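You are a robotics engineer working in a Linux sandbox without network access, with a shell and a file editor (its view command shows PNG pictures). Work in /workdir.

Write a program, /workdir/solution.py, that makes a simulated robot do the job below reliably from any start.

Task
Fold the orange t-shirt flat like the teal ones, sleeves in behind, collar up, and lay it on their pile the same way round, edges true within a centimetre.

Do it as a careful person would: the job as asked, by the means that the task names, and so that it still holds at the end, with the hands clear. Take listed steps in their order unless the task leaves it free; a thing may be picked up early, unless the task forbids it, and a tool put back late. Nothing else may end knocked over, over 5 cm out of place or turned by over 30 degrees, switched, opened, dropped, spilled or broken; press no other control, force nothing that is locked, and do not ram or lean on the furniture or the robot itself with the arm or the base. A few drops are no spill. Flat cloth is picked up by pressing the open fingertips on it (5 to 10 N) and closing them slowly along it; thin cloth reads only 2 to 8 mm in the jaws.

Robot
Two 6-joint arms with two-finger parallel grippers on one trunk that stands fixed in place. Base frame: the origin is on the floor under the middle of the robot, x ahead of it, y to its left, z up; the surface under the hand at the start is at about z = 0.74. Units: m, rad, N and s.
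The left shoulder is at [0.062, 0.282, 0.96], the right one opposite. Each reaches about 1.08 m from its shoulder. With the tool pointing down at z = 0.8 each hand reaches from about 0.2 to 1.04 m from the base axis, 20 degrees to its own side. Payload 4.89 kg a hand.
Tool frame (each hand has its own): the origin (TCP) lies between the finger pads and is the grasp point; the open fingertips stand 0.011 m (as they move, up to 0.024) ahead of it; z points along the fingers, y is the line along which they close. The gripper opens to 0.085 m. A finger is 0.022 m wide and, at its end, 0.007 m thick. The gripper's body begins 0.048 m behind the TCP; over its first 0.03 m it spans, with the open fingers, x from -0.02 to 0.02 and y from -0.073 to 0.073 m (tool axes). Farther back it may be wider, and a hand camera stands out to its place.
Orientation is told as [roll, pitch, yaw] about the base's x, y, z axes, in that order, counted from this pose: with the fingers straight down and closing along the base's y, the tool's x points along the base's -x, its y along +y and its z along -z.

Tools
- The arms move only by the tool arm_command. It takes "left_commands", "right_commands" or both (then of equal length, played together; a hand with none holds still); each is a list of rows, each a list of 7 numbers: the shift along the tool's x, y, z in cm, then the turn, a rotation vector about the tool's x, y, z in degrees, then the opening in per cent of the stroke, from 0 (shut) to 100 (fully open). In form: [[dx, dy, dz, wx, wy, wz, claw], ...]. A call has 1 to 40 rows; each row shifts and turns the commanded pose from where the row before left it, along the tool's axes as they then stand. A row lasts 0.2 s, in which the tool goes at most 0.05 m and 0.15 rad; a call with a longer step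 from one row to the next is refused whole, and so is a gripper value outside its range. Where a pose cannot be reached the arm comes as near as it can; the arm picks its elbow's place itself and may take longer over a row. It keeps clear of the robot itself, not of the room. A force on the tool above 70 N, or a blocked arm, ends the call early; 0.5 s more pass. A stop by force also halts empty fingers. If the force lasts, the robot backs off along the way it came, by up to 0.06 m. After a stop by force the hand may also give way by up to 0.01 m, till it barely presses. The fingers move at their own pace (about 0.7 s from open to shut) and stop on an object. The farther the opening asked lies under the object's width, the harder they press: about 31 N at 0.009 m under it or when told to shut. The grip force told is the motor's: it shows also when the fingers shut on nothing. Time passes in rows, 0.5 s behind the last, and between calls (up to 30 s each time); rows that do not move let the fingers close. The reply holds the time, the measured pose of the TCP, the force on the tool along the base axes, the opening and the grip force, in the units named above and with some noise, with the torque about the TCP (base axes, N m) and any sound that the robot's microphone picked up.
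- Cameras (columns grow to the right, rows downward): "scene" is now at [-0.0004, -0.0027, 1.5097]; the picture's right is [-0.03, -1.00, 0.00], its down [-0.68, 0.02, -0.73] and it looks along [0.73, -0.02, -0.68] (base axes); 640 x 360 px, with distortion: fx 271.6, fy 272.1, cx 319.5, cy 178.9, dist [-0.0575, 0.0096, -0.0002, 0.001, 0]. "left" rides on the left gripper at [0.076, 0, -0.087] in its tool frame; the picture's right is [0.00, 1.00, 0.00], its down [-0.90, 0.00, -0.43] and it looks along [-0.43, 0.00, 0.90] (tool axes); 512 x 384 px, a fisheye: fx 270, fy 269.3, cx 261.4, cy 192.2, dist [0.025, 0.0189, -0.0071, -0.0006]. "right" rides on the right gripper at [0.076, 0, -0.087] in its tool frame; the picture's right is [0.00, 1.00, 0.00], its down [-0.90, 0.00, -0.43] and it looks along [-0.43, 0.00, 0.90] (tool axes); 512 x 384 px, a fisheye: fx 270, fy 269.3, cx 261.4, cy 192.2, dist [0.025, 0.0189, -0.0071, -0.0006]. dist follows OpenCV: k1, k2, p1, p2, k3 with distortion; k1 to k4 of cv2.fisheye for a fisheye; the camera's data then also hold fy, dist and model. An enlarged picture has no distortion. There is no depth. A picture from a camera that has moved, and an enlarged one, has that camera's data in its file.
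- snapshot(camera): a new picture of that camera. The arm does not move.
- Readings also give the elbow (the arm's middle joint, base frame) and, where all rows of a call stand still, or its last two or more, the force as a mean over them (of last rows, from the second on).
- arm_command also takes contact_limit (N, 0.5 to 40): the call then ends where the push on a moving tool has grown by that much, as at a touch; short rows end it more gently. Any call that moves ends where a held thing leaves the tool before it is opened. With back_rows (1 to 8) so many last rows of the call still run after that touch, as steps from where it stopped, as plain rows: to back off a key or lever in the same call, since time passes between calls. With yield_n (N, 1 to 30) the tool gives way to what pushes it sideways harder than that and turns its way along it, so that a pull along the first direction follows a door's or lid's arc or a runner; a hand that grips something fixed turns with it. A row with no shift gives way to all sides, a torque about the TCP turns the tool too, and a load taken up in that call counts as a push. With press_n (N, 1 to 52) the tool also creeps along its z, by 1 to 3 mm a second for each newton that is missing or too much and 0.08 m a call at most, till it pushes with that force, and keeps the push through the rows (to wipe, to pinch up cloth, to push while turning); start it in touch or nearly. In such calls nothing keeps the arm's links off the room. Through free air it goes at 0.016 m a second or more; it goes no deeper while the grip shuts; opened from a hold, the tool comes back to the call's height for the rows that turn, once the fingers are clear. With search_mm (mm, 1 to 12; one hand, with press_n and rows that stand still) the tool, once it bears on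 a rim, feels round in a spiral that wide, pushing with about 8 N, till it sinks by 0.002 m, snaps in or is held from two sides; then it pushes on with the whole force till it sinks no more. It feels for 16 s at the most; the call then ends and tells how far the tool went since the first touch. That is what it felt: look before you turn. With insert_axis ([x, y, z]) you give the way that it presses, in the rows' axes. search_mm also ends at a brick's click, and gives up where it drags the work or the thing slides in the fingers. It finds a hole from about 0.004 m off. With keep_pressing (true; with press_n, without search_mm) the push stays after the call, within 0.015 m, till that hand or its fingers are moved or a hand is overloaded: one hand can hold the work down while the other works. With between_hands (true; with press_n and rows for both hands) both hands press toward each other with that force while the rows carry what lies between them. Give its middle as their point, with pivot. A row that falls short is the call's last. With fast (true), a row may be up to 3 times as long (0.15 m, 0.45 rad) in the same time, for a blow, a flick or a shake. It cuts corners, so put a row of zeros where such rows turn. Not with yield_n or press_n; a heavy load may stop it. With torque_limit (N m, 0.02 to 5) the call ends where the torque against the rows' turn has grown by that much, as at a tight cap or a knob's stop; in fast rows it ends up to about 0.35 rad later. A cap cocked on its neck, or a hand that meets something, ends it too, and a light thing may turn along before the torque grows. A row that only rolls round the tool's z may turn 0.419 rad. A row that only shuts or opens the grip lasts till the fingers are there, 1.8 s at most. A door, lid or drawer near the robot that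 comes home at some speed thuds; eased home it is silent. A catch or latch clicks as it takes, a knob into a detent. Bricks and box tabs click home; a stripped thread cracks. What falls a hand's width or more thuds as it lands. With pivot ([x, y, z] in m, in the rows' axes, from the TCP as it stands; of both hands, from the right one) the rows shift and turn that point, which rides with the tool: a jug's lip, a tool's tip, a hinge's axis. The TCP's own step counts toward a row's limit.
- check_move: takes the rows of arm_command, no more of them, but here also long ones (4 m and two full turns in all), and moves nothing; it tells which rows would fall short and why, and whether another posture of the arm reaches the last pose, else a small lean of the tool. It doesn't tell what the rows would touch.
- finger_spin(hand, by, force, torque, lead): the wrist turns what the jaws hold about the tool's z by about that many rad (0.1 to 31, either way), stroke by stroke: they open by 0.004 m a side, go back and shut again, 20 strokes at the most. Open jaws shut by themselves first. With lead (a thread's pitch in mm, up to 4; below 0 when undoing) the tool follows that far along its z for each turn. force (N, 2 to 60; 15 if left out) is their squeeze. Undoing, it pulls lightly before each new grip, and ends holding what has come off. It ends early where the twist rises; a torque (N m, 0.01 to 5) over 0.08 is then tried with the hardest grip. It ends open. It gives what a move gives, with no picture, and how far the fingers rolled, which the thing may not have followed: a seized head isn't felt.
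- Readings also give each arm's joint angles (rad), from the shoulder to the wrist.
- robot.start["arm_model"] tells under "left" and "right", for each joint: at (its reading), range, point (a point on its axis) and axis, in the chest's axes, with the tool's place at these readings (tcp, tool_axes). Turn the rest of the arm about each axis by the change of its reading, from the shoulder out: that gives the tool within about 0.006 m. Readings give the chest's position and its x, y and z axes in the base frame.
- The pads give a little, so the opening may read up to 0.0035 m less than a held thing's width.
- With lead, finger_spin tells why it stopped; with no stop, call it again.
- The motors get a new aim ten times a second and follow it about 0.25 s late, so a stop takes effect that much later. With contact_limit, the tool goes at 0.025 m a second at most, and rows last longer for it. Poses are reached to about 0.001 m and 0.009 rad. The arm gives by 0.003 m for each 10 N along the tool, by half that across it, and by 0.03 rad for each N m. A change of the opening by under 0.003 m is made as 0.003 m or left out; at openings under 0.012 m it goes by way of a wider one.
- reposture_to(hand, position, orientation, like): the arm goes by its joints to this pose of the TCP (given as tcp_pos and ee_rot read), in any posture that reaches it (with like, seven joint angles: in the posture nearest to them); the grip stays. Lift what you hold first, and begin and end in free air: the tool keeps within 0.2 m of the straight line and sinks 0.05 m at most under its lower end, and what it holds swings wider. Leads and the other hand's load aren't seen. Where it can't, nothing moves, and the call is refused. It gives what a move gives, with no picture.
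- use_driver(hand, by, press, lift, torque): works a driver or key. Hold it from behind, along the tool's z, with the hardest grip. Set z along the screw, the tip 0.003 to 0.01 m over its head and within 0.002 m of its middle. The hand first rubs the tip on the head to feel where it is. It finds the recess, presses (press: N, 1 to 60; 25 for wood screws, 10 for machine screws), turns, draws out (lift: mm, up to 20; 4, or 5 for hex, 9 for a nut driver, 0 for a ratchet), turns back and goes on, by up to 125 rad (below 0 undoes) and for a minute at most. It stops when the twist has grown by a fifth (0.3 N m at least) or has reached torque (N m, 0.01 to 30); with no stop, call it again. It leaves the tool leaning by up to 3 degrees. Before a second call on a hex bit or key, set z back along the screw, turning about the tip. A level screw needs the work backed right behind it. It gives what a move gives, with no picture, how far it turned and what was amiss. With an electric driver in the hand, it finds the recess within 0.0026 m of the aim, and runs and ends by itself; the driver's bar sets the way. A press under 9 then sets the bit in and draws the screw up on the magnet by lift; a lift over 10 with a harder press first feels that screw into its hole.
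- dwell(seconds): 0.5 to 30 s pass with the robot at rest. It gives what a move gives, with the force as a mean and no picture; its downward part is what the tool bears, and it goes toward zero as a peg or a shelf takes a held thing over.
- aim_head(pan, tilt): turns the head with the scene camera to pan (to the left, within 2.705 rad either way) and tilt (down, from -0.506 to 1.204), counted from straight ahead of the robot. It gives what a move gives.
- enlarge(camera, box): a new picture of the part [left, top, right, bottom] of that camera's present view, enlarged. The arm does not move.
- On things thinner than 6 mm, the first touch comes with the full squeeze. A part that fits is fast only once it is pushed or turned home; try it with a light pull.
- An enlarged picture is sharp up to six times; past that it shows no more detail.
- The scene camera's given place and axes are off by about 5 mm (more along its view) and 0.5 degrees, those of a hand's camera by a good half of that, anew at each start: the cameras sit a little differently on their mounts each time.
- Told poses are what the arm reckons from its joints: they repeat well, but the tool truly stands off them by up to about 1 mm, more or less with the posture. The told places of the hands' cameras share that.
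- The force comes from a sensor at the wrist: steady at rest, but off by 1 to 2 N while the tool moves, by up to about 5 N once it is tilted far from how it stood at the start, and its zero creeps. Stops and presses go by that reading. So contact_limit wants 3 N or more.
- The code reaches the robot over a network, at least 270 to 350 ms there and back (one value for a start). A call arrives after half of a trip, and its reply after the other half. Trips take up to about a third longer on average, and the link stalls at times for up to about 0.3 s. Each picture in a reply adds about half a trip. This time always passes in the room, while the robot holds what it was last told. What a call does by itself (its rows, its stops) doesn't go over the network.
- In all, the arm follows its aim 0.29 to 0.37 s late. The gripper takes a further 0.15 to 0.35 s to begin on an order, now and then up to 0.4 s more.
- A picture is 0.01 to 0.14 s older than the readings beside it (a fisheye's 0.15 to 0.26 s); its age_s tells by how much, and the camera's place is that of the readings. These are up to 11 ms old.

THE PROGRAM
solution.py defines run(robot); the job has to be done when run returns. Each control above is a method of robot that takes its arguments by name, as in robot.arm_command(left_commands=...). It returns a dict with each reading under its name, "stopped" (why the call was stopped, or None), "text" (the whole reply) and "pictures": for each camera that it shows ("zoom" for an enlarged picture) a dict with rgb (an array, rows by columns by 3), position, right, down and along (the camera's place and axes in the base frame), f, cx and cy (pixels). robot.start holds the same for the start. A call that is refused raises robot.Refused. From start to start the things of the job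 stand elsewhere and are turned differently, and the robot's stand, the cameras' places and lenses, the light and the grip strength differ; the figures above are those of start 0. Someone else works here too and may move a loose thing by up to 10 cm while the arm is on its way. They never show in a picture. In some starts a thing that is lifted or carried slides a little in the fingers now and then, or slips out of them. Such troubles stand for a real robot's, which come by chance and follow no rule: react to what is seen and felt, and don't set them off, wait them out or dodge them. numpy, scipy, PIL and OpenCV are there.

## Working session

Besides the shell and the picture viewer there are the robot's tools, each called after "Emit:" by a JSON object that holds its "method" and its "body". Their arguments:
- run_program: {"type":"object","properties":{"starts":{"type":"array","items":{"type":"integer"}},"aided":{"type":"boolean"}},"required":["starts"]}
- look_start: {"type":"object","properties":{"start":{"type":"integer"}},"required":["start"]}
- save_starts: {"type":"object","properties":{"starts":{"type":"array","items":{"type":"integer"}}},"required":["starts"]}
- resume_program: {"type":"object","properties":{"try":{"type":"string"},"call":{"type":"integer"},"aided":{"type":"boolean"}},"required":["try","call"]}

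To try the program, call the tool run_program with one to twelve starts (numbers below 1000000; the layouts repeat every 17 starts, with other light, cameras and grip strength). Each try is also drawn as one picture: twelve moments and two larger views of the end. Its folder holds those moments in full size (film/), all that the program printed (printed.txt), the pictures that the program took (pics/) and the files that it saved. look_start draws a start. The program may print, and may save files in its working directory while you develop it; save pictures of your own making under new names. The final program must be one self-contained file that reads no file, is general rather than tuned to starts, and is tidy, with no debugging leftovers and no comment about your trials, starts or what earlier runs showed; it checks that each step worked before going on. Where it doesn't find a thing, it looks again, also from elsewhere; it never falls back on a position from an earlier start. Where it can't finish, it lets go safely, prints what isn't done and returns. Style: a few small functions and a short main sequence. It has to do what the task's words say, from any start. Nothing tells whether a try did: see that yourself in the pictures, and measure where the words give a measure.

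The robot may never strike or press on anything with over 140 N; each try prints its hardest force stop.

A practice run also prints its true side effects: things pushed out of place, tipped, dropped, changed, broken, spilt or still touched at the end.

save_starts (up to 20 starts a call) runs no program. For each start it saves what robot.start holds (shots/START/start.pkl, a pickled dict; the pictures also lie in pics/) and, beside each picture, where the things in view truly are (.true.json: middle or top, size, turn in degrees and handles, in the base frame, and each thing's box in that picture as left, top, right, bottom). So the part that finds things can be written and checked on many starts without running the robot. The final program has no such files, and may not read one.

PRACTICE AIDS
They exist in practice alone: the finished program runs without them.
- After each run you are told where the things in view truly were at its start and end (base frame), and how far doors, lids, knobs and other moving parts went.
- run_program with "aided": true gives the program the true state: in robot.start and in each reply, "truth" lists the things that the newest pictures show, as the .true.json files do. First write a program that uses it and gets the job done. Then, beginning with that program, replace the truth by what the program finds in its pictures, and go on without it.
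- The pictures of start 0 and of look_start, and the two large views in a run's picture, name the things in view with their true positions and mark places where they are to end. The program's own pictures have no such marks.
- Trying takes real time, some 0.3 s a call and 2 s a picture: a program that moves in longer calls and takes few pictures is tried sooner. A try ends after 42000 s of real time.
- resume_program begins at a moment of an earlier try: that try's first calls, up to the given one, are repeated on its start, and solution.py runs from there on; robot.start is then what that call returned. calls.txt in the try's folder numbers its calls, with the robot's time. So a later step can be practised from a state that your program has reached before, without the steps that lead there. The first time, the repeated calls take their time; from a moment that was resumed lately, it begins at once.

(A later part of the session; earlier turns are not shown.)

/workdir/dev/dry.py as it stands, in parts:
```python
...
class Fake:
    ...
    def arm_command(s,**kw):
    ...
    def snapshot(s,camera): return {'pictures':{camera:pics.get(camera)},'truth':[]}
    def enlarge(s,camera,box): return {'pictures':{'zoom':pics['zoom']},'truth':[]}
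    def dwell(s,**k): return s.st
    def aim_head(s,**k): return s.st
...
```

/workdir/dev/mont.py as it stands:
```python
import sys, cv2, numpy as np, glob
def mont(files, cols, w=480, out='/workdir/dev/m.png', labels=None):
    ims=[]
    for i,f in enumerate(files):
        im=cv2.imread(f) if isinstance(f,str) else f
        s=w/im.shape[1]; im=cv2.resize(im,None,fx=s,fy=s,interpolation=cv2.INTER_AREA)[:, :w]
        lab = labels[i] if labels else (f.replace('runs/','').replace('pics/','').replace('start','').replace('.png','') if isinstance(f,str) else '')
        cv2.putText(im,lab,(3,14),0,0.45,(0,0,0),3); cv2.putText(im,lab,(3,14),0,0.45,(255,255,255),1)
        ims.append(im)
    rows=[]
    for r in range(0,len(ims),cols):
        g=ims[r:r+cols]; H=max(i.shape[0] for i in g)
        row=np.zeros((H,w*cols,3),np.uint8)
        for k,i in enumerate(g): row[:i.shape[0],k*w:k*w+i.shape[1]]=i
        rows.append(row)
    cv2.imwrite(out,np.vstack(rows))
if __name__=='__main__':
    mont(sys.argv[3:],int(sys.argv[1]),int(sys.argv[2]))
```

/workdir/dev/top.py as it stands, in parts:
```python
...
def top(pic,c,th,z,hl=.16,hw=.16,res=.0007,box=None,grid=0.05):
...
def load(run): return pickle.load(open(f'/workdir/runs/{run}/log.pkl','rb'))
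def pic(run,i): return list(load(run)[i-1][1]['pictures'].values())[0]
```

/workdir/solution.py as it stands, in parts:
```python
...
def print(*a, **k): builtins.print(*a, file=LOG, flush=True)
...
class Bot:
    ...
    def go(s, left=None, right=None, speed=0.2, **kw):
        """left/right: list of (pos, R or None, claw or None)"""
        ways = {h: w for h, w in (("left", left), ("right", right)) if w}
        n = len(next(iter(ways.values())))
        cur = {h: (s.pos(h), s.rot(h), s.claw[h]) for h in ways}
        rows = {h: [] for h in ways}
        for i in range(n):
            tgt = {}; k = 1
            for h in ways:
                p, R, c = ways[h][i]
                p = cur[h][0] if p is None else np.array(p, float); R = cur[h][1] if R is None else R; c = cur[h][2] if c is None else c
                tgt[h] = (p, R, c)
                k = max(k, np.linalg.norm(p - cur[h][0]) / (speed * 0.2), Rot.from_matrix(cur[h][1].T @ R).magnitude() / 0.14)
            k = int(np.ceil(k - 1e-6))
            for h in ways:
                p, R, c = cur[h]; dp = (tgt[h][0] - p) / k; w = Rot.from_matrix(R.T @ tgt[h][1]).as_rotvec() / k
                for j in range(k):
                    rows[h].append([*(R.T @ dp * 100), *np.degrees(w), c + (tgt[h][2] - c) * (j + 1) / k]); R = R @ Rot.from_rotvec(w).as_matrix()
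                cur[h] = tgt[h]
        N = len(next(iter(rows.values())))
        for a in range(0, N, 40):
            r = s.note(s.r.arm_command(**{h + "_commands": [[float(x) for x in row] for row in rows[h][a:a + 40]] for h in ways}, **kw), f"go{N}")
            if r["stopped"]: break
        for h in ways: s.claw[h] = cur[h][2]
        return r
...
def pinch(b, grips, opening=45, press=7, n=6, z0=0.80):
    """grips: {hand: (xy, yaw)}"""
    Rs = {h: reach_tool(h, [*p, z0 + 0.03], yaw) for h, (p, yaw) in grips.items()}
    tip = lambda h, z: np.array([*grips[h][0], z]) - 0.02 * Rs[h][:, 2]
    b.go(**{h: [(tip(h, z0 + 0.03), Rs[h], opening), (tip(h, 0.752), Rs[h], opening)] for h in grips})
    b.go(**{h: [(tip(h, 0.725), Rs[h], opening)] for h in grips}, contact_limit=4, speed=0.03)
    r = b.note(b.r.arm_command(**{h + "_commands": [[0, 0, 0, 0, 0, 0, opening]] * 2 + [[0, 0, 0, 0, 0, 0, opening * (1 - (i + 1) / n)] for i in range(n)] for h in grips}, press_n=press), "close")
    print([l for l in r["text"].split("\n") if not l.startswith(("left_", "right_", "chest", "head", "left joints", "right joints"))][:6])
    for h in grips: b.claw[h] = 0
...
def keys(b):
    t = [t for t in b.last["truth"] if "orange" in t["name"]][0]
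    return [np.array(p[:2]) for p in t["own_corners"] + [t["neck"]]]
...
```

View /workdir/dev/m.png

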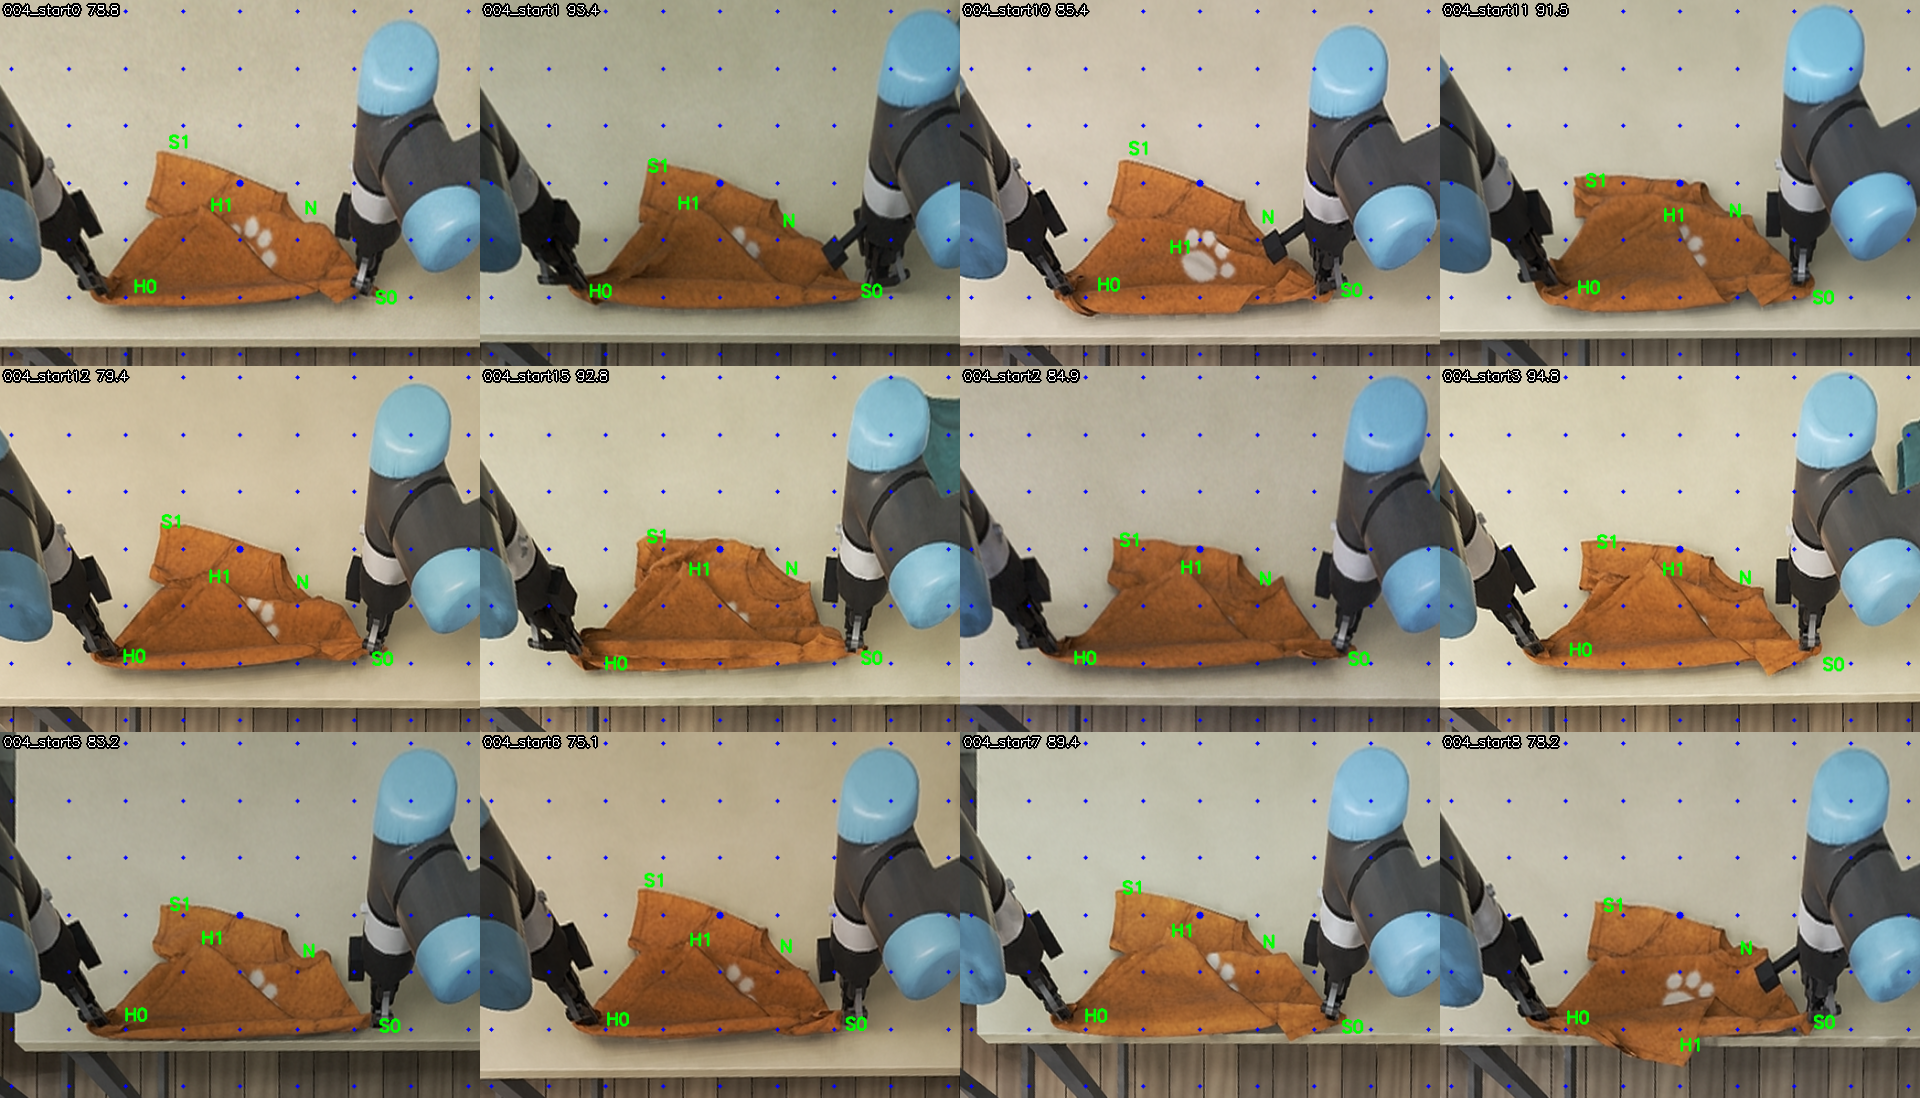

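```bash
cd /workdir; sed -n '/^def run/,$p' runs/006_start12/solution.py | head -14; for r in 004_start12 004_start2 011_start12 012_start12 015_start12; do echo == $r; python3 - $r <<'E'
import sys; sys.path.insert(0,'/workdir/dev')
from top import *
L=load(sys.argv[1]); out=[]
for i,(w,r) in enumerate(L,1):
    if 'left_tcp_pos' in r: out.append(f"{i}:{w} t{r['t']} w{r['left_gripper_width']*1000:.1f}/{r['right_gripper_width']*1000:.1f} z{r['left_tcp_pos'][2]:.3f}/{r['right_tcp_pos'][2]:.3f} y{r['left_ee_rot'][2]:.2f}/{r['right_ee_rot'][2]:.2f}"+(' S' if r['stopped'] else ''))
print(' | '.join(out[:26]))
E
done; grep -h "^D \|^\['" runs/004_start*/log.txt runs/011_start12/log.txt runs/012_start12/log.txt | cut -c1-200 | sort | uniq -c | sort -rn | awk '{$1="";print}' | grep -v "^ \['" | tr '\n' ' '; python3 -c "
import pickle
L=pickle.load(open('runs/004_start12/log.pkl','rb'))
print(L[4][1]['text']); print(L[5][1]['text'][:600]); print(L[4][1].keys())"
```

```text
def run(robot):
    b = Bot(robot)
    P = pts(orange(scene_zoom(b)))
    H0, H1, S0, S1, N = keys(b)
    if robot.start.get("t", 200) < 100:
        release(b, ["left", "right"])
        H0, H1, S0, S1, N = keys(b)
        gs = {}
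        for h, S in (("left", S1), ("right", S0)):
            e = unit(N - S); n = np.array([-e[1], e[0]]); n *= np.sign(n @ (P.mean(0) - S))
            q = S + 0.42 * (N - S); band = P[np.abs((P - q) @ e) < 0.005]; q = band[np.argmin(band @ n)]
            gs[h] = (q + 0.012 * n, wrap(np.arctan2(e[1], e[0]), -1.2 if h == "left" else 1.2))
        print(gs)
        pinch(b, gs, n=3)
== 004_start12
1:go9 t2.6 w85.3/85.3 z1.001/1.000 y0.00/0.00 | 2:head t4.0 w85.3/85.3 z1.000/1.000 y0.00/0.00 | 4:go20 t9.4 w38.0/85.3 z0.773/1.000 y-1.27/0.00 | 5:go5 t10.9 w38.5/85.3 z0.768/1.000 y-1.27/0.00 S | 6:close t14.6 w4.4/85.3 z0.769/1.000 y-1.28/0.00 | 7:go12 t18.0 w4.4/85.3 z1.266/1.000 y-1.28/0.00 | 9:go14 t22.1 w4.4/85.3 z0.819/1.000 y-1.28/0.00 | 11:go1 t24.4 w50.7/85.3 z0.819/1.000 y-1.28/0.00 | 12:go2 t25.7 w50.7/85.3 z0.880/1.000 y-1.28/0.00 | 13:go13 t29.2 w39.3/85.3 z0.771/1.000 y-1.27/0.00 | 14:go5 t30.8 w35.1/85.3 z0.765/1.000 y-1.26/0.00 S | 15:close t39.1 w3.6/85.3 z0.766/1.000 y-1.26/0.00 | 16:go14 t43.0 w3.6/85.3 z1.397/1.000 y-1.33/0.00 | 18:go16 t47.5 w3.6/85.3 z0.901/1.000 y-1.26/0.00 | 20:go21 t53.1 w3.6/38.7 z0.901/0.772 y-1.26/1.27 | 21:go5 t54.7 w3.6/38.7 z0.901/0.765 y-1.26/1.27 S | 22:close t62.3 w3.6/3.9 z0.901/0.766 y-1.26/1.28 | 23:go10 t65.2 w3.6/3.9 z1.199/1.197 y-1.26/1.27 | 24:go6 t68.5 w3.6/3.9 z1.200/1.196 y-1.26/1.27 | 26:go15 t72.9 w3.6/3.9 z0.800/0.801 y-1.26/1.28 | 28:go1 t75.1 w50.7/51.5 z0.800/0.800 y-1.26/1.28 | 29:go2 t76.5 w50.7/51.5 z0.860/0.860 y-1.26/1.28 | 30:go10 t79.4 w85.3/84.8 z1.000/1.000 y-0.00/0.00
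== 004_start2
1:go8 t2.5 w85.1/85.1 z1.000/1.000 y0.00/0.00 | 2:head t3.9 w85.1/85.1 z1.000/1.000 y0.00/-0.00 | 4:go19 t9.2 w38.0/85.1 z0.773/1.000 y-1.27/-0.00 | 5:go5 t10.8 w38.0/85.1 z0.767/1.000 y-1.27/-0.00 S | 6:close t18.6 w4.7/85.1 z0.768/1.000 y-1.27/-0.00 | 7:go12 t22.0 w4.7/85.1 z1.266/1.000 y-1.27/0.00 | 9:go14 t26.3 w4.7/85.1 z0.819/1.000 y-1.27/-0.00 | 11:go1 t28.9 w50.7/85.1 z0.819/1.000 y-1.27/-0.00 | 12:go2 t30.2 w50.7/85.1 z0.878/1.000 y-1.27/-0.00 | 13:go12 t33.6 w38.8/85.1 z0.773/1.000 y-1.44/-0.00 | 14:go5 t35.3 w38.8/85.1 z0.766/1.000 y-1.44/-0.00 S | 15:close t43.1 w3.2/85.1 z0.767/1.000 y-1.44/-0.00 | 16:go14 t46.9 w3.2/85.1 z1.397/1.000 y-1.51/0.00 | 18:go16 t51.8 w3.2/85.1 z0.898/1.000 y-1.44/0.00 | 20:go20 t57.3 w3.2/38.0 z0.898/0.773 y-1.44/1.29 | 21:go5 t58.9 w3.2/38.4 z0.898/0.765 y-1.44/1.29 S | 22:close t66.9 w3.2/3.6 z0.898/0.766 y-1.44/1.29 | 23:go10 t69.8 w3.2/3.6 z1.200/1.197 y-1.44/1.29 | 24:go6 t73.2 w3.2/3.6 z1.200/1.197 y-1.44/1.29 | 26:go15 t77.7 w3.2/3.6 z0.800/0.799 y-1.44/1.29 | 28:go1 t80.3 w51.1/51.1 z0.800/0.799 y-1.44/1.29 | 29:go2 t81.6 w51.1/51.1 z0.861/0.859 y-1.44/1.29 | 30:go11 t84.9 w85.1/85.1 z1.000/0.999 y0.00/-0.00
== 011_start12
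1:go1 t74.7 w3.6/51.2 z0.800/0.800 y-1.26/1.28 | 2:go2 t76.0 w3.6/51.2 z0.800/0.860 y-1.26/1.28 | 3:go10 t79.6 w3.6/38.0 z0.800/0.949 y-1.26/0.01 | 5:go15 t84.0 w3.6/38.0 z0.800/0.771 y-1.26/-0.46 | 6:go5 t85.5 w3.6/38.5 z0.801/0.765 y-1.26/-0.46 S | 7:close t93.1 w3.6/4.4 z0.801/0.766 y-1.26/-0.46 | 8:go2 t94.4 w3.6/3.9 z0.880/0.843 y-1.26/-0.46 | 9:go9 t97.1 w3.6/3.9 z1.223/1.224 y-1.57/-1.57 | 10:go6 t98.8 w3.6/3.9 z1.223/1.223 y-1.57/-1.57 S | 12:go20 t105.1 w3.6/3.9 z0.778/0.778 y-1.57/-1.57 | 14:go1 t108.6 w51.2/51.2 z0.778/0.778 y-1.57/-1.56 | 15:go2 t110.0 w51.2/51.2 z0.837/0.837 y-1.57/-1.56 | 16:go15 t114.0 w85.3/85.3 z1.003/0.999 y0.00/0.00
== 012_start12
1:go17 t118.4 w38.7/38.5 z0.772/0.770 y-1.57/-1.57 | 2:go5 t119.9 w38.7/38.5 z0.766/0.765 y-1.57/-1.57 S | 3:close t127.8 w3.6/3.9 z0.767/0.766 y-1.57/-1.57 | 4:go9 t130.6 w3.6/3.6 z1.150/1.151 y-1.57/-1.57 | 5:go3 t132.3 w3.6/3.9 z1.150/1.151 y-1.57/-1.57 S | 7:go6 t135.1 w3.6/3.6 z1.126/1.125 y-0.78/-0.79 | 8:go11 t138.2 w3.6/3.6 z0.924/0.923 y-0.79/-0.81 | 10:go10 t141.7 w3.6/3.6 z0.777/0.777 y-0.79/-0.79 | 12:go1 t143.9 w17.7/16.9 z0.775/0.776 y-0.79/-0.79 | 13:go4 t145.6 w17.7/16.9 z0.862/0.862 y-0.79/-0.79 | 14:go12 t149.0 w85.3/85.3 z1.001/1.000 y-0.00/0.00
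== 015_start12
1:go20 t153.9 w46.0/46.3 z0.777/0.775 y-2.36/0.78 | 2:go5 t155.6 w46.0/46.8 z0.768/0.766 y-2.36/0.79 S | 3:close t164.1 w7.5/7.3 z0.770/0.768 y-2.36/0.79 | 4:go10 t167.0 w7.3/6.8 z1.004/1.003 y-2.37/0.79 | 6:go16 t172.3 w6.5/4.7 z1.009/1.005 y-0.61/2.60 | 8:go13 t176.3 w6.5/4.7 z0.778/0.778 y-0.76/2.69 | 9:go1 t178.2 w18.5/18.7 z0.778/0.778 y-0.76/2.69 | 10:go5 t180.1 w18.5/18.7 z0.880/0.880 y-0.77/2.68 | 11:go13 t183.6 w85.3/85.3 z1.001/1.049 y0.01/1.00 | 12:go8 t186.2 w85.3/85.3 z1.001/0.999 y0.01/0.00 | 14:go9 t189.4 w85.3/55.1 z1.001/0.784 y0.01/-0.64 | 15:go8 t192.0 w85.3/12.0 z1.001/0.770 y0.01/-0.64 | 16:go1 t193.9 w85.3/3.9 z1.001/0.770 y0.01/-0.64 | 18:go24 t200.1 w85.3/3.9 z1.001/0.847 y0.01/0.31 | 20:go9 t203.3 w85.3/3.6 z1.001/0.824 y0.01/0.38 | 22:go19 t208.5 w85.3/3.6 z1.001/0.825 y0.01/-1.79 | 23:go1 t210.0 w85.3/21.6 z1.001/0.825 y0.01/-1.80 | 24:go5 t211.9 w85.3/21.6 z1.001/0.919 y0.01/-1.80 | 25:go14 t215.7 w85.3/84.8 z1.001/1.000 y0.01/0.01 | 27:go11 t219.5 w85.3/84.8 z1.000/0.999 y-0.00/-0.00
 D 0.49191582613288626  D 0.4908132944409717  D 0.46950788065803545  D 0.462921699642607  D 0.4603019552424256  D 0.45791371457950464  D 0.4554102765638914  D 0.4543168387810428  D 0.4460316692792116  D 0.43931279289362835  D 0.4378080058655848  D 0.4185052090476294  D 0.41189447677773006  D 0.41113002809330296  D 0.4046032748260944  D 0.3944473222117245  D 0.3844030306852432  D 0.3823122545773284  D 0.377633221525861  D 0.37523471321294355  D 0.3751831019648939  D 0.3657076017804388  D 0.36082129926045114  D 0.35887185735301114  D 0.349400586719599  D 0.33961407509112457 t: 10.9
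left_tcp_pos: [0.8555, 0.0279, 0.7685]
left_ee_rot: [-0.005, -0.002, -1.272]
left_ft_force: [-0.3, -0.1, 2.9]
left_wrist_torque: [-0.04, 0.01, 0.0]
left_gripper_width: 0.0385
left_gripper_force: 1.2
left_joint angles: [0.305, 1.211, 0.0, 0.613, 1.82, 1.566, -0.967]
left_elbow: [0.4371, 0.294, 1.109]
right_tcp_pos: [0.4492, -0.5498, 0.9998]
right_ee_rot: [0.0, 0.0, 0.0]
right_ft_force: [0.3, 1.2, 0.5]
right_wrist_torque: [-0.17, 0.04, 0.0]
right_gripper_width: 0.0853
right_gripper_force: 0.1
right_joint angles: [-0.654, -0.188, 0.0, 2.114, 1.925, 1.571, -0.654]
right_elbow: [0.001, -0.366, 1.3771]
left joints allow a turn about the tool's z of: [2.094, -4.014]
chest position: [0.0, 0.0001, 0.9602]
chest axes: [[1.0, 0.0, 0.0], [0.0, 1.0, 0.0], [0.0, 0.0, 1.0]]
head pan, tilt: [0.099, 0.852]
stopped in row 3 (left hand): the force on the tool changed by as much as was asked; the commanded pose now lies on the row's line, as far along as the tool got
t: 14.6
left_tcp_pos: [0.8555, 0.0278, 0.7689]
left_ee_rot: [-0.002, -0.005, -1.276]
left_ft_force: [-1.3, 0.2, 5.9]
left_mean force: [-1.17, -0.3, 6.57]
left_wrist_torque: [-0.06, -0.08, -0.01]
left_gripper_width: 0.0044
left_gripper_force: 35.6
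left_joint angles: [0.305, 1.208, 0.0, 0.623, 1.831, 1.566, -0.97]
left_elbow: [0.4369, 0.2939, 1.111]
right_tcp_pos: [0.4491, -0.5498, 0.9998]
right_ee_rot: [0.0, 0.0, 0.0]
right_ft_force: [0.2, 1.3, 0.5]
right_mean force: [0.28, 1.07, 0.46]
right_wrist_torque: [-0.19, 0.04, 0.0]
right_gripper_width: 0.0853
right_gripper_force: 0.0
right_joint angles
dict_keys(['stopped', 'text', 't', 'left_tcp_pos', 'left_ee_rot', 'left_ft_force', 'left_wrist_torque', 'left_gripper_width', 'left_gripper_force', 'left_joint angles', 'left_elbow', 'right_tcp_pos', 'right_ee_rot', 'right_ft_force', 'right_wrist_torque', 'right_gripper_width', 'right_gripper_force', 'right_joint angles', 'right_elbow', "left joints allow a turn about the tool's z of", 'chest position', 'chest axes', 'head pan, tilt', 'stopped in row 3 (left hand)', 'truth', 'pictures'])
```

```bash
cd /workdir; cat > dev/main.py <<'E'
"""Fold the orange t-shirt like the teal ones and lay it on their pile.

The heap is opened corner by corner and laid flat, face up. Both sides are folded
behind, and the strip is folded in half as it is laid on the pile. That takes both
hands, so the pile is slid to where both reach it, and slid back afterwards.
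"""
from collections import namedtuple

import cv2
import numpy as np
from scipy import ndimage
from scipy.spatial.transform import Rotation

Place = namedtuple("Place", "centre heading")
Outline = namedtuple("Outline", "centre heading length width")

HANDS = ("left", "right")
SIDE = {"left": 1, "right": -1}
QUARTER = np.pi / 2
TABLE = 0.742       # height of the table top
PILE = 0.04         # thickness of the pile
TIP = 0.023         # the shut fingertips stand this far ahead of the TCP
MIDDLE = 0.15       # y of the part of the table on which the shirt is worked
DOCK = Place(np.array([0.68, -0.25]), 0.0)   # here both hands reach over the pile
ATTEMPTS = 4
HALF_GAP = 0.09
HALF_CLAW = 70

CELL = 0.002        # the pictures are resampled on this grid, seen from above
GRID = np.stack(np.meshgrid(np.arange(1.25, 0.35, -CELL), np.arange(0.9, -0.9, -CELL), indexing="ij"), -1)


class Trouble(Exception):
    """A step did not work."""


def require(condition, complaint):
    if not condition:
        raise Trouble(complaint)


# ---------------------------------------------------------------- geometry

def unit(vector):
    return np.asarray(vector, float) / np.linalg.norm(vector)


def angle_of(vector):
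    return np.arctan2(vector[1], vector[0])


def axes(heading):
    """The directions ahead and to the left, as rows."""
    return np.array([[np.cos(heading), np.sin(heading)], [-np.sin(heading), np.cos(heading)]])


def nearest(angle, to, period=np.pi):
    return (angle - to + period / 2) % period - period / 2 + to


def over(spot, height):
    return np.array([spot[0], spot[1], TABLE + height])


def down(yaw):
    """The tool's axes with the fingers straight down."""
    return Rotation.from_euler("z", yaw).as_matrix() @ np.diag([-1.0, 1.0, -1.0])


def tilted(frame, toward):
    """The frame with its fingers swung toward a level vector, by that vector's length."""
    return Rotation.from_rotvec([toward[1], -toward[0], 0]).as_matrix() @ frame


def arm_base(hand):
    return np.array([0.06, 0.42 * SIDE[hand], 0.96])


def within_reach(hand, tip, frame):
    """Whether upper arm and forearm span the way to the wrist without being stretched."""
    wrist = tip - (0.242 + TIP) * frame[:, 2] - arm_base(hand)
    ahead, across = axes(angle_of(wrist) + SIDE[hand] * np.arcsin(0.134 / np.hypot(*wrist[:2])))
    wrist = wrist - 0.1 * unit(np.cross(frame[:, 2], [*across, 0]))
    return np.hypot(wrist[:2] @ ahead, wrist[2]) < 0.795


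def pose(hand, point, frame, offset=(0, 0, 0)):
    """Fingertips and frame at a point (plus an offset in tool axes), leaning outward as far as reach demands."""
    outward = unit((point - arm_base(hand))[:2])
    for lean in np.arange(0, 1.3, 0.02):
        leaning = tilted(frame, lean * outward)
        tip = point + leaning @ offset
        if within_reach(hand, tip, leaning):
            return {hand: (tip, leaning)}
    raise Trouble(f"the {hand} hand cannot reach {np.round(point, 2)}")


def span(place, gap, ahead, height, lean=0.0, splay=0.0, yaws=(-QUARTER, QUARTER)):
    """Both hands abreast, gap apart, their fingers leaning ahead and (by splay) toward each other."""
    forward, left = axes(place.heading)
    poses = {}
    for hand, yaw in zip(HANDS, yaws):
        frame = tilted(tilted(down(place.heading + yaw), -SIDE[hand] * splay * left), lean * forward)
        poses |= pose(hand, over(place.centre + ahead * forward + SIDE[hand] * gap / 2 * left, height), frame)
    return poses


def view(hand, spot, distance, yaw=0.0):
    """The pose in which the hand's camera has the spot in the middle of its free view."""
    offset = -distance * unit([-0.16, 0, 0.987]) - [0.076, 0, -0.087 - TIP]
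    return pose(hand, over(spot, 0.02), tilted(down(yaw), -0.12 * axes(yaw)[0]), offset)


def aside(*hands):
    """Poses clear of the table and of the head camera's view."""
    return {hand: (over((0.45, 0.58 * SIDE[hand]), 0.24), down(0)) for hand in hands}


# ---------------------------------------------------------------- motion

class Arms:
    """The two arms, moved through poses: dicts of hand -> (fingertips, frame)."""

    def __init__(self, robot):
        self.robot = robot
        self.state = robot.start
        self.claw = dict.fromkeys(HANDS, 100)

    def frame(self, hand):
        return Rotation.from_euler("xyz", self.state[hand + "_ee_rot"]).as_matrix() @ down(0)

    def tip(self, hand):
        return self.state[hand + "_tcp_pos"] + TIP * self.frame(hand)[:, 2]

    def yaw(self, hand):
        return angle_of(self.frame(hand)[:, 1]) - QUARTER

    def gap(self):
        return np.linalg.norm(self.tip("left") - self.tip("right"))

    def holding(self):
        return [hand for hand in HANDS if self.claw[hand] == 0]

    def shifted(self, hands, shift):
        return {hand: (self.tip(hand) + shift, self.frame(hand)) for hand in hands}

    def rows(self, poses, speed):
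        rows = {hand: [] for hand in poses[0]}
        now = self.shifted(rows, 0)
        for goal in poses:
            shifts = {h: goal[h][0] - now[h][0] - TIP * (goal[h][1] - now[h][1])[:, 2] for h in rows}
            turns = {h: Rotation.from_matrix(now[h][1].T @ goal[h][1]).as_rotvec() for h in rows}
            count = 1 + int(max(max(np.linalg.norm(shifts[h]) / (0.2 * speed), np.linalg.norm(turns[h]) / 0.14)
                                for h in rows))
            for hand in rows:
                for i in range(count):
                    frame = now[hand][1] @ Rotation.from_rotvec(turns[hand] * i / count).as_matrix()
                    step = np.r_[100 * shifts[hand] @ frame, np.degrees(turns[hand])] / count
                    rows[hand].append([*step.tolist(), self.claw[hand]])
            now = goal
        return rows

    def send(self, rows, **options):
        for i in range(0, max(map(len, rows.values())), 40):
            commands = {hand + "_commands": rows[hand][i:i + 40] for hand in rows}
            self.state = self.robot.arm_command(**commands, **options)
            if self.state["stopped"]:
                require("contact_limit" in options, self.state["stopped"])
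                break
        for hand in self.holding():
            require(self.state[hand + "_gripper_width"] > 0.001, f"the {hand} hand holds no cloth")

    def move(self, *poses, speed=0.25, claw=None, **options):
        if claw is not None:
            self.claw |= dict.fromkeys(poses[0], claw)
        self.send(self.rows(poses, speed), **options)

    def touch_down(self, hands, depth):
        self.move(self.shifted(hands, [0, 0, -depth]), speed=0.03, contact_limit=4)

    def pinch(self, poses, claw=45, press=8, clearance=0.011):
        """Press the half open fingers on the cloth and close them along it."""
        self.move(*[{hand: (tip + [0, 0, height], frame) for hand, (tip, frame) in poses.items()}
                    for height in (0.09, clearance)], claw=claw)
        self.touch_down(poses, clearance + 0.02)
        self.claw |= dict.fromkeys(poses, 0)
        closing = [[0] * 6 + [claw * share] for share in (1, 1, 2 / 3, 1 / 3, 0)]
        self.send(dict.fromkeys(poses, closing), press_n=press)

    def open(self, hands, claw):
        self.move(self.shifted(hands, 0), claw=claw)

    def let_go(self, hands):
        self.open(hands, 60)
        self.move(self.shifted(hands, [0, 0, 0.08]))

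    def pull_taut(self, by, force=3):
        apart = by * unit(self.tip("left") - self.tip("right"))
        self.move(self.shifted(["left"], apart) | self.shifted(["right"], -apart), speed=0.05, contact_limit=force)
        return self.gap()

    def photo(self, camera):
        return self.robot.snapshot(camera=camera)["pictures"][camera]

    def close_up(self, box):
        return self.robot.enlarge(camera="scene", box=box)["pictures"]["zoom"]


# ---------------------------------------------------------------- vision

def project(picture, points):
    rays = points - picture["position"]
    depth = np.maximum(rays @ picture["along"], 1e-3)
    x, y = rays @ picture["right"] / depth, rays @ picture["down"] / depth
    k, radius = picture.get("dist"), np.hypot(x, y) + 1e-9
    if k is None:
        scale = 1
    elif picture["model"] == "fisheye":
        angle = np.arctan(radius)
        scale = angle * np.polyval([*k[::-1], 1], angle ** 2) / radius
    else:
        scale = np.polyval([k[4], k[1], k[0], 1], radius ** 2)
    return picture["f"] * scale * x + picture["cx"], picture.get("fy", picture["f"]) * scale * y + picture["cy"]


def from_above(picture, height=0.005):
    columns, rows = project(picture, np.dstack([GRID, np.full(GRID.shape[:2], TABLE + height)]))
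    return cv2.remap(np.ascontiguousarray(picture["rgb"]), columns.astype(np.float32), rows.astype(np.float32),
                     cv2.INTER_LINEAR)


def channels(image):
    return np.moveaxis(cv2.GaussianBlur(image, (0, 0), 0.8).astype(float) + 1, 2, 0)


def largest(mask):
    labels, count = ndimage.label(mask)
    return labels == 1 + np.argmax(np.bincount(labels.ravel())[1:]) if count else mask


def orange(image):
    """The shirt with its print, and the white print alone."""
    red, green, blue = channels(image)
    cloth = (red > 1.38 * green) & (red > 2.2 * blue) & (red > 40)
    shirt = ndimage.binary_fill_holes(largest(ndimage.binary_closing(cloth, np.ones((5, 5)))))
    return shirt, shirt & (blue > 0.65 * red) & (red > 80)


def teal(image):
    red, green, blue = channels(image) + 7
    cloth = (green > 1.4 * red) & (blue > 1.25 * red) & (blue < 1.3 * green) & (green < 140)
    return ndimage.binary_fill_holes(largest(ndimage.binary_opening(cloth, np.ones((5, 5)))))


def area(points):
    return len(points) * CELL ** 2


def search(arms, find, name):
    """The points of a thing in the head camera's view; the head turns if it is not there."""
    for pan in (0.1, -0.3, 0.5):
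        if abs(arms.state["head pan, tilt"][0] - pan) > 0.02:
            arms.state = arms.robot.aim_head(pan=pan, tilt=0.85)
        points = GRID[find(from_above(arms.close_up([130, 60, 540, 310])))]
        if 0.012 < area(points) < 0.25:
            return points
    raise Trouble(f"the {name} is not to be seen")


def find_shirt(arms):
    return search(arms, lambda image: orange(image)[0], "orange shirt")


def local(points, place):
    """Coordinates along a place's heading and to the left of it."""
    return ((points - place.centre) @ axes(place.heading).T).T


def edges(points, place, stations):
    """The right and the left edge at some stations along a place's heading."""
    along, across = local(points, place)
    cuts = [across[np.abs(along - station) < 0.004] for station in stations]
    require(all(map(len, cuts)), "the cloth has an unexpected outline")
    return np.array([(cut.min(), cut.max()) for cut in cuts]).T


def outline(points, heading):
    """The box of an oblong piece of cloth that lies roughly along the heading."""
    require(area(points) > 0.015, "the cloth is not in view")
    place = Place(points.mean(0), heading)
    for _ in range(3):
        start, end = np.percentile(local(points, place)[0], [0.05, 99.95])
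        stations = np.linspace(start + 0.03, end - 0.04, 15)
        right, left = edges(points, place, stations)
        line = np.polyfit(stations, (left + right) / 2, 1)
        middle = np.array([(start + end) / 2, np.polyval(line, (start + end) / 2)])
        place = Place(place.centre + middle @ axes(place.heading), place.heading + np.arctan(line[0]))
    return Outline(*place, end - start, left - right)


def pile_outline(picture):
    """The top shirt of the pile, heading toward its collar: the end at which it tapers."""
    points = GRID[teal(from_above(picture, PILE - 0.008))]
    require(area(points) > 0.025, "the pile is not in view")
    corners = cv2.boxPoints(cv2.minAreaRect(points.astype(np.float32)))
    pile = outline(points, angle_of(max(np.diff(corners[:3], axis=0), key=np.linalg.norm)))
    along = local(points, pile)[0]
    end = pile.length / 2 - 0.015
    turn = np.pi * (np.sum(along > end) > np.sum(along < -end))
    return outline(points, nearest(pile.heading + turn, 0, 2 * np.pi))


# ---------------------------------------------------------------- opening the heap

def pinch_end(arms, hand, direction, clearance=0.011):
    """Take the end of the shirt that lies farthest in a direction."""
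    points = find_shirt(arms)
    end = points[np.argmax(points @ direction)]
    spot = points[np.linalg.norm(points - end, axis=1) < 0.04].mean(0)
    yaw = nearest(angle_of(spot - end), -0.3 * SIDE[hand])
    arms.pinch(pose(hand, over(spot, 0), down(yaw)), press=7, clearance=clearance)


def trail(arms, start, hang, end, height):
    """Hang the shirt from the left hand and lay it out to the left: its lowest corner is left as the tail."""
    way = [arms.tip("left") + [0, 0, 0.1], over((0.6, start), hang), over((0.6, start + 0.03), hang - 0.08),
           over((0.6, end), height)]
    arms.move(*[pose("left", point, down(arms.yaw("left"))) for point in way])


def hold_opposite_corners(arms):
    """End with a hem corner in one hand, the opposite sleeve in the other, and the shirt laid out beyond them."""
    pinch_end(arms, "left", (-0.2, 1), clearance=0.075)
    trail(arms, MIDDLE - 0.15, 0.505, MIDDLE + 0.3, 0.055)
    arms.let_go(["left"])
    pinch_end(arms, "left", (0, -1))
    trail(arms, MIDDLE - 0.23, 0.635, MIDDLE + 0.35, 0.135)
    pinch_end(arms, "right", (0, -1))
    place, yaws = Place(np.array([0, MIDDLE]), 0), [arms.yaw(hand) for hand in HANDS]
    arms.move(span(place, arms.gap() - 0.04, 0.62, 0.435, yaws=yaws))
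    gap = arms.pull_taut(0.06, 4) - 0.01
    require(gap > 0.39, "the hands do not hold opposite corners")
    arms.move(span(place, gap, 0.88, 0.385, yaws=yaws), span(place, gap, 0.56, 0.035, yaws=yaws))


def free_sleeve(points):
    """The side (1 left, -1 right) to which the sleeve beyond the hands points, and its end."""
    side = max((1, -1), key=lambda s: np.max((points - (0, MIDDLE)) @ (1, 0.8 * s)))
    return side, points[np.argmax(points @ (1, 0.8 * side))]


def take_shoulder(arms):
    """Trade the held sleeve for the shoulder above the held hem corner. Returns the hem's side."""
    side, sleeve = free_sleeve(find_shirt(arms))
    hand = HANDS[side > 0]
    arms.let_go([hand])
    arms.move(view(hand, sleeve - (0.05, 0.1 * side), 0.36), claw=100)
    points = GRID[orange(from_above(arms.photo(hand)))[0]]
    require(area(points) > 0.04, "the shirt does not lie open")
    sleeve = points[np.argmax(points @ (1, 0.8 * side))]
    ring = points[np.abs(np.linalg.norm(points - sleeve, axis=1) - 0.115) < 0.003]
    ring = ring[side * (ring - sleeve)[:, 1] < 0]
    require(len(ring), "the shoulder is not to be seen")
    shoulder = ring[np.argmax(ring[:, 0])]
    yaw = nearest(angle_of(shoulder - sleeve) + QUARTER, 0)
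    arms.pinch(pose(hand, over(shoulder - 0.014 * axes(yaw)[0], 0), down(yaw)), press=7)
    return side


def lay_flat(arms, side):
    """Hang the shirt by one side and lay it down so that the print comes on top."""
    place, yaws = Place(np.array([0.73, MIDDLE]), 0), [-side * QUARTER] * 2
    arms.move(arms.shifted(HANDS, [0, 0, 0.08]), span(place, 0.33, -0.11, 0.458, yaws=yaws))
    gap = arms.pull_taut(0.06) - 0.01
    print_in_view = orange(arms.close_up([120, 0, 440, 260])["rgb"])[1].sum() > 150
    way = ((-0.2, 0.428), (-0.18, 0.378), (-0.01, 0.198), (0.15, 0.058), (0.19, 0.013))
    arms.move(*[span(place, gap, ahead if print_in_view else -ahead, height, yaws=yaws) for ahead, height in way],
              speed=0.2)
    arms.let_go(HANDS)


# ---------------------------------------------------------------- folding

def near_fold_line(arms, side):
    """The two ends of the line along which the near side of the flat shirt is to be folded."""
    arms.move(view("left", (0.74, MIDDLE), 0.5) | aside("right"), claw=100)
    shirt, paw = (GRID[mask] for mask in orange(from_above(arms.photo("left"))))
    require(area(paw) > 0.003, "the shirt does not lie face up")
    place, stations = Place(paw.mean(0), -side * QUARTER), np.linspace(-0.23, -0.08, 12)
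    for _ in range(2):
        near = edges(shirt, place, stations)[int(side < 0)]
        place = Place(place.centre, place.heading + np.arctan(np.polyfit(stations, near, 1)[0]))
    half_widths = np.abs(edges(shirt, place, stations)).mean(1)
    along, across = local(shirt, place)
    line = along[np.abs(across + side * 0.085) < 0.005]
    print("flat", place, half_widths, line.min(), line.max(), area(paw))
    require(np.all(np.abs(half_widths - 0.155) < 0.03) and abs(np.ptp(line) - 0.41) < 0.035,
            "the shirt does not lie flat")
    ends = np.array([(line.min() + 0.012, -side * 0.085), (line.max() - 0.014, -side * 0.085)])
    return place.centre + ends[::side] @ axes(place.heading)


def fold_sides(arms, side):
    """Lift the shirt by one fold line, so that this side falls behind, and lay it down over its other side."""
    left, right = near_fold_line(arms, side)
    place, gap = Place((left + right) / 2, angle_of(left - right) - QUARTER), np.linalg.norm(left - right)
    arms.pinch(span(place, gap, 0, 0), press=9)
    arms.move(span(place, gap, 0, 0.06), span(place, gap, 0.02, 0.25), span(place, gap, 0.02, 0.39))
    gap = arms.pull_taut(0.03) - 0.008
    place = Place(np.array([0.76, MIDDLE + 0.11 * side]), side * np.pi / 4)
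    arms.move(span(place, gap, -0.19, 0.36))
    way = ((-0.17, 0.333, 0), (0, 0.163, 0), (-0.07, 0.127, 0.15), (-0.13, 0.06, 0.35), (-0.168, 0.014, 0.5))
    arms.move(*[span(place, gap, *stage) for stage in way], speed=0.15)
    arms.open(HANDS, 20)
    arms.move(span(place, gap, -0.203, 0.035, 0.5), span(place, gap, -0.22, 0.12, 0.5), speed=0.2)
    return Place(place.centre - 0.09 * axes(place.heading)[0], -place.heading)


def look_at_strip(arms, place):
    arms.move(view("left", place.centre, 0.38, place.heading - QUARTER) | aside("right"), claw=100)
    shirt, paw = (GRID[mask] for mask in orange(from_above(arms.photo("left"), 0.012)))
    strip = outline(shirt, place.heading)
    print("strip", strip, area(paw), local(paw, strip).mean(1))
    require(abs(strip.length - 0.435) < 0.035 and np.all(np.abs(strip.width - 0.178) < 0.03)
            and area(paw) > 0.003 and abs(local(paw, strip)[1].mean()) < 0.025, "the sides are not folded neatly")
    return strip


def fold_onto_pile(arms, strip, pile):
    """Lift the strip across its middle and lay it, collar half on top, from the pile's far edge to its near edge."""
    fold = Place(strip.centre + (strip.length / 2 - 0.232) * axes(strip.heading)[0], strip.heading)

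    def hands(place, ahead, height, lean=0.0, gap=HALF_GAP + 0.006):
        return span(place, gap, ahead, height, lean, splay=0.28)

    arms.move(hands(fold, 0, 0.14, gap=0.2), claw=HALF_CLAW)
    arms.pinch(hands(fold, 0, 0, gap=HALF_GAP), claw=HALF_CLAW, press=9)
    arms.move(*[hands(fold, *stage) for stage in ((0.01, 0.02), (0.11, 0.11), (0.16, 0.19), (0.16, 0.29))], speed=0.2)
    start, end = fold.centre + 0.16 * axes(fold.heading)[0], pile.centre + 0.125 * axes(pile.heading)[0]
    arms.move(*[hands(Place(start + share * (end - start), fold.heading + share * (pile.heading - fold.heading)), 0, 0.29)
                for share in (1 / 3, 2 / 3, 1)], speed=0.15)
    arms.photo("right"); arms.close_up([300, 40, 500, 240])
    way = ((0.12, 0.225, 0), (0.01, 0.112, 0.35), (-0.095, 0.018, 0.65))
    arms.move(*[hands(pile, ahead, PILE + height, lean) for ahead, height, lean in way], speed=0.15)
    arms.open(HANDS, 22)
    arms.move(hands(pile, -0.135, PILE + 0.04, 0.65), hands(pile, -0.16, PILE + 0.12, 0.65, gap=0.2), speed=0.2)


def check_on_pile(arms, pile):
    arms.move(view("right", pile.centre, 0.36) | aside("left"), claw=100)
    shirt, paw = (GRID[mask] for mask in orange(from_above(arms.photo("right"), PILE + 0.018)))
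    along, across = local(shirt, pile)
    print("packet", outline(shirt, pile.heading), along.min(), along.max(), across.min(), across.max(), area(paw))


# ---------------------------------------------------------------- the pile

def look_at_pile(arms, spot):
    arms.move(view("right", spot, 0.34), claw=100)
    pile = pile_outline(arms.photo("right"))
    print("pile", pile)
    return pile


def slide_pile(arms, start, goal, height):
    """Press the open fingers on top of the pile and slide it over the table as a whole."""
    def hand(share, lift=0.0):
        centre = start.centre + share * (goal.centre - start.centre)
        heading = start.heading + share * (goal.heading - start.heading)
        return pose("right", over(centre - 0.03 * axes(heading)[0], lift), down(heading))

    arms.move(hand(0, height + 0.08), hand(0, height), claw=100)
    arms.touch_down(["right"], height)
    require(arms.state["stopped"] and arms.tip("right")[2] > TABLE + 0.01, "the pile is not under the hand")
    arms.move(*[arms.shifted(["right"], 0)] * 3, press_n=10)
    level = arms.tip("right")[2] - TABLE
    arms.move(*[hand(share, level) for share in (0.25, 0.5, 0.75, 1)], speed=0.08, press_n=10)
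    arms.move(arms.shifted(["right"], [0, 0, 0.1]))


def run(robot):
    arms = Arms(robot)
    arms.move(aside(*HANDS))
    pile = search(arms, teal, "pile")
    home = None
    if pile[:, 1].max() > MIDDLE - 0.27:
        home = look_at_pile(arms, pile.mean(0))
        slide_pile(arms, home, DOCK, PILE)
        arms.move(aside("right"))
    hold_opposite_corners(arms)
    side = take_shoulder(arms)
    lay_flat(arms, side)
    place = fold_sides(arms, side)
    strip = look_at_strip(arms, place)
    if home is None:
        home = look_at_pile(arms, search(arms, teal, "pile").mean(0))
        slide_pile(arms, home, DOCK, PILE)
    pile = look_at_pile(arms, DOCK.centre)
    fold_onto_pile(arms, strip, pile)
    check_on_pile(arms, pile)
    slide_pile(arms, pile, home, PILE + 0.04)
    check_on_pile(arms, home)
    arms.move(aside(*HANDS))
    arms.close_up([330, 90, 530, 230])
E
cat > dev/wrap.py <<'E'


# ======== development wrapper
import os, time, pickle, builtins, traceback
LOG = open('log.txt', 'a'); PK = open('log.pk', 'wb')
START = int(os.getcwd().split('start')[-1].split('_')[0]) if 'start' in os.getcwd() else -1
RUN = int(os.path.basename(os.getcwd())[:3]) if 'runs' in os.getcwd() else -1
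np.set_printoptions(precision=3, suppress=True, linewidth=200)
def print(*a): builtins.print(*[round(float(x), 4) if isinstance(x, float) else x for x in a], file=LOG, flush=True)
class Spy:
    def __init__(s, robot):
        s.r = robot; s.n = 0; s.t0 = time.time(); s.Refused = getattr(robot, 'Refused', Exception)
        s.start = robot.start if 'left_tcp_pos' in robot.start else s.dwell(seconds=0.5)
    def __getattr__(s, name):
        def call(**kw):
            r = getattr(s.r, name)(**kw); s.n += 1
            who = [f.name for f in traceback.extract_stack()[:-1] if f.name not in ('send', 'move', 'photo', 'close_up', '<lambda>', '<module>')][-2:]
            what = f"{name[:4]} {'/'.join(who)}"
            print(f"[{s.n}] {what} w{time.time()-s.t0:.0f} t={r.get('t')}", *[f"{h[0]}:{r[h+'_tcp_pos']}{r[h+'_ee_rot']} F{r[h+'_ft_force']} {r[h+'_gripper_width']*1000:.1f}" for h in HANDS if h + '_commands' in kw], str(r.get('stopped') or '')[:110], *[k for k in r if 'reach' in k])
            pickle.dump((what, r), PK); PK.flush()
            return r
        return call
_run = run
def run(robot):
    builtins.print(os.getcwd())
    variant()
    try: _run(Spy(robot))
    except Exception as e:
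        print(traceback.format_exc()); builtins.print('EXC', repr(e))
        for cam in ('scene',): pickle.dump(('exc', robot.snapshot(camera=cam)), PK); PK.flush()
E
cat > dev/var.py <<'E'
def variant():
    global HALF_GAP, HALF_CLAW
    i = [17, 18, 19, 21, 22, 24, 26, 27, 29, 30, 31, 33].index(START) if START > 0 else 0
    HALF_GAP = (0.07, 0.095, 0.12)[i % 3]; HALF_CLAW = (60, 85)[i // 3 % 2]
    print("variant", HALF_GAP, HALF_CLAW)
E
cat dev/main.py dev/wrap.py dev/var.py > solution.py
cat > /tmp/t.py <<'E'
import os,sys,pickle,cv2,numpy as np,glob
os.chdir('/tmp'); sys.path.insert(0,'/workdir'); sys.path.insert(0,'/workdir/dev')
import solution as S
from top import load,pic
np.set_printoptions(precision=3,suppress=True,linewidth=200)
for k in (0,1,2,7,10,11,12,16):
    L=load(f'019_start{k}')
    for i in (4,-1):
        r=L[i][1]; T=[t for t in r['truth'] if 'teal' in t['name']]; t=max(T,key=lambda t:t['centre'][2])
        if i==-1 and k in (2,10,11,16): continue
        o=S.pile_outline(r['pictures']['right'])
        print(k,i,'err f,l',S.local(np.array([t['centre'][:2]]),o).ravel(),'deg',round(np.degrees(o.heading)-t['yaw']-90,1),round(o.length,3),o.width[[0,7,14]])
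    P=S.GRID[S.teal(S.from_above(L[2][1]['pictures']['scene']))]; print('   scene',P.mean(0),S.area(P),P[:,1].max())
for p in sorted(glob.glob('/workdir/runs/004_*')):
    L=load(os.path.basename(p)); z=[i for i,(w,r) in enumerate(L) if 'zoom' in w]
    r=L[z[-2]][1]; P=S.GRID[S.orange(S.from_above(r['pictures']['zoom']))[0]]
    t=[t for t in r['truth'] if 'orange' in t['name']][0]
    T=S.GRID[S.teal(S.from_above(L[z[0]][1]['pictures']['zoom']))]
    print(p[-7:],S.free_sleeve(P),t['own_corners'][3],round(S.area(P),3),'pile',T.mean(0),round(S.area(T),3))
L=load('011_start12'); p=L[10][1]['pictures']['zoom']; print(p['rgb'].shape,S.orange(p['rgb'])[1].sum())
p=pic('012_start12',6); print(S.orange(p['rgb'])[1].sum())
s,w=S.orange(S.from_above(pic('013_start12',5),0.012)); print(S.outline(S.GRID[s],-0.78),S.area(S.GRID[w]))
E
python3 /tmp/t.py
```

```text
0 4 err f,l [0.008 0.   ] deg -0.3 0.209 [0.169 0.173 0.173]
0 -1 err f,l [0.007 0.001] deg -0.1 0.207 [0.168 0.171 0.173]
   scene [ 0.823 -0.408] 0.035636 -0.29600000000000104
1 4 err f,l [0.008 0.002] deg 0.6 0.214 [0.164 0.171 0.174]
1 -1 err f,l [0.004 0.002] deg 0.4 0.211 [0.165 0.172 0.173]
   scene [ 0.977 -0.365] 0.038932 -0.248000000000001
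2 4 err f,l [0.003 0.   ] deg 0.4 0.212 [0.166 0.171 0.173]
   scene [ 0.8   -0.355] 0.036932 -0.238000000000001
7 4 err f,l [ 0.003 -0.001] deg -0.3 0.209 [0.168 0.171 0.172]
7 -1 err f,l [ 0.002 -0.001] deg -0.2 0.206 [0.166 0.171 0.171]
   scene [ 0.832 -0.587] 0.038244 -0.4860000000000012
10 4 err f,l [ 0.006 -0.001] deg 0.4 0.215 [0.171 0.177 0.175]
   scene [ 0.705 -0.493] 0.034547999999999995 -0.39800000000000113
11 4 err f,l [ 0.005 -0.003] deg 0.1 0.209 [0.164 0.17  0.171]
   scene [ 0.849 -0.523] 0.04214 -0.42000000000000115
12 4 err f,l [ 0.009 -0.004] deg 1.0 0.213 [0.164 0.169 0.171]
12 -1 err f,l [ 0.002 -0.004] deg 0.7 0.208 [0.166 0.17  0.171]
   scene [ 0.934 -0.435] 0.020243999999999998 -0.3380000000000011
16 4 err f,l [0.007 0.001] deg -0.2 0.216 [0.17  0.174 0.176]
   scene [ 0.787 -0.429] 0.033464 -0.31400000000000106
_start0 (1, array([0.75, 0.29])) [0.761, 0.275, 0.744] 0.076 pile [ 0.816 -0.41 ] 0.036
_start1 (1, array([0.73 , 0.272])) [0.72, 0.277, 0.741] 0.073 pile [ 0.978 -0.366] 0.042
start10 (1, array([0.734, 0.286])) [0.751, 0.274, 0.744] 0.072 pile [ 0.701 -0.49 ] 0.035
start11 (1, array([0.704, 0.33 ])) [0.694, 0.315, 0.741] 0.075 pile [ 0.845 -0.522] 0.042
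start12 (1, array([0.74 , 0.288])) [0.737, 0.287, 0.743] 0.072 pile [ 0.896 -0.429] 0.012
start15 (1, array([0.714, 0.286])) [0.712, 0.278, 0.742] 0.075 pile [ 0.836 -0.276] 0.039
_start2 (1, array([0.714, 0.298])) [0.706, 0.29, 0.741] 0.069 pile [ 0.799 -0.354] 0.038
_start3 (1, array([0.708, 0.32 ])) [0.702, 0.296, 0.741] 0.071 pile [ 0.786 -0.327] 0.038
_start5 (1, array([0.712, 0.284])) [0.709, 0.273, 0.741] 0.071 pile [ 0.93  -0.422] 0.038
_start6 (1, array([0.742, 0.288])) [0.75, 0.283, 0.742] 0.072 pile [ 0.882 -0.379] 0.01
_start7 (1, array([0.738, 0.292])) [0.737, 0.286, 0.744] 0.076 pile [ 0.837 -0.57 ] 0.032
_start8 (1, array([0.718, 0.294])) [0.708, 0.285, 0.741] 0.076 pile [ 0.813 -0.4  ] 0.042
(358, 640, 3) 1358
0
Outline(centre=array([0.691, 0.199]), heading=np.float64(-0.7950402985212757), length=np.float64(0.4227432109742516), width=array([0.151, 0.173, 0.168, 0.166, 0.164, 0.166, 0.166, 0.168, 0.167, 0.166, 0.164, 0.165, 0.164, 0.16 , 0.16 ])) 0.004836
```

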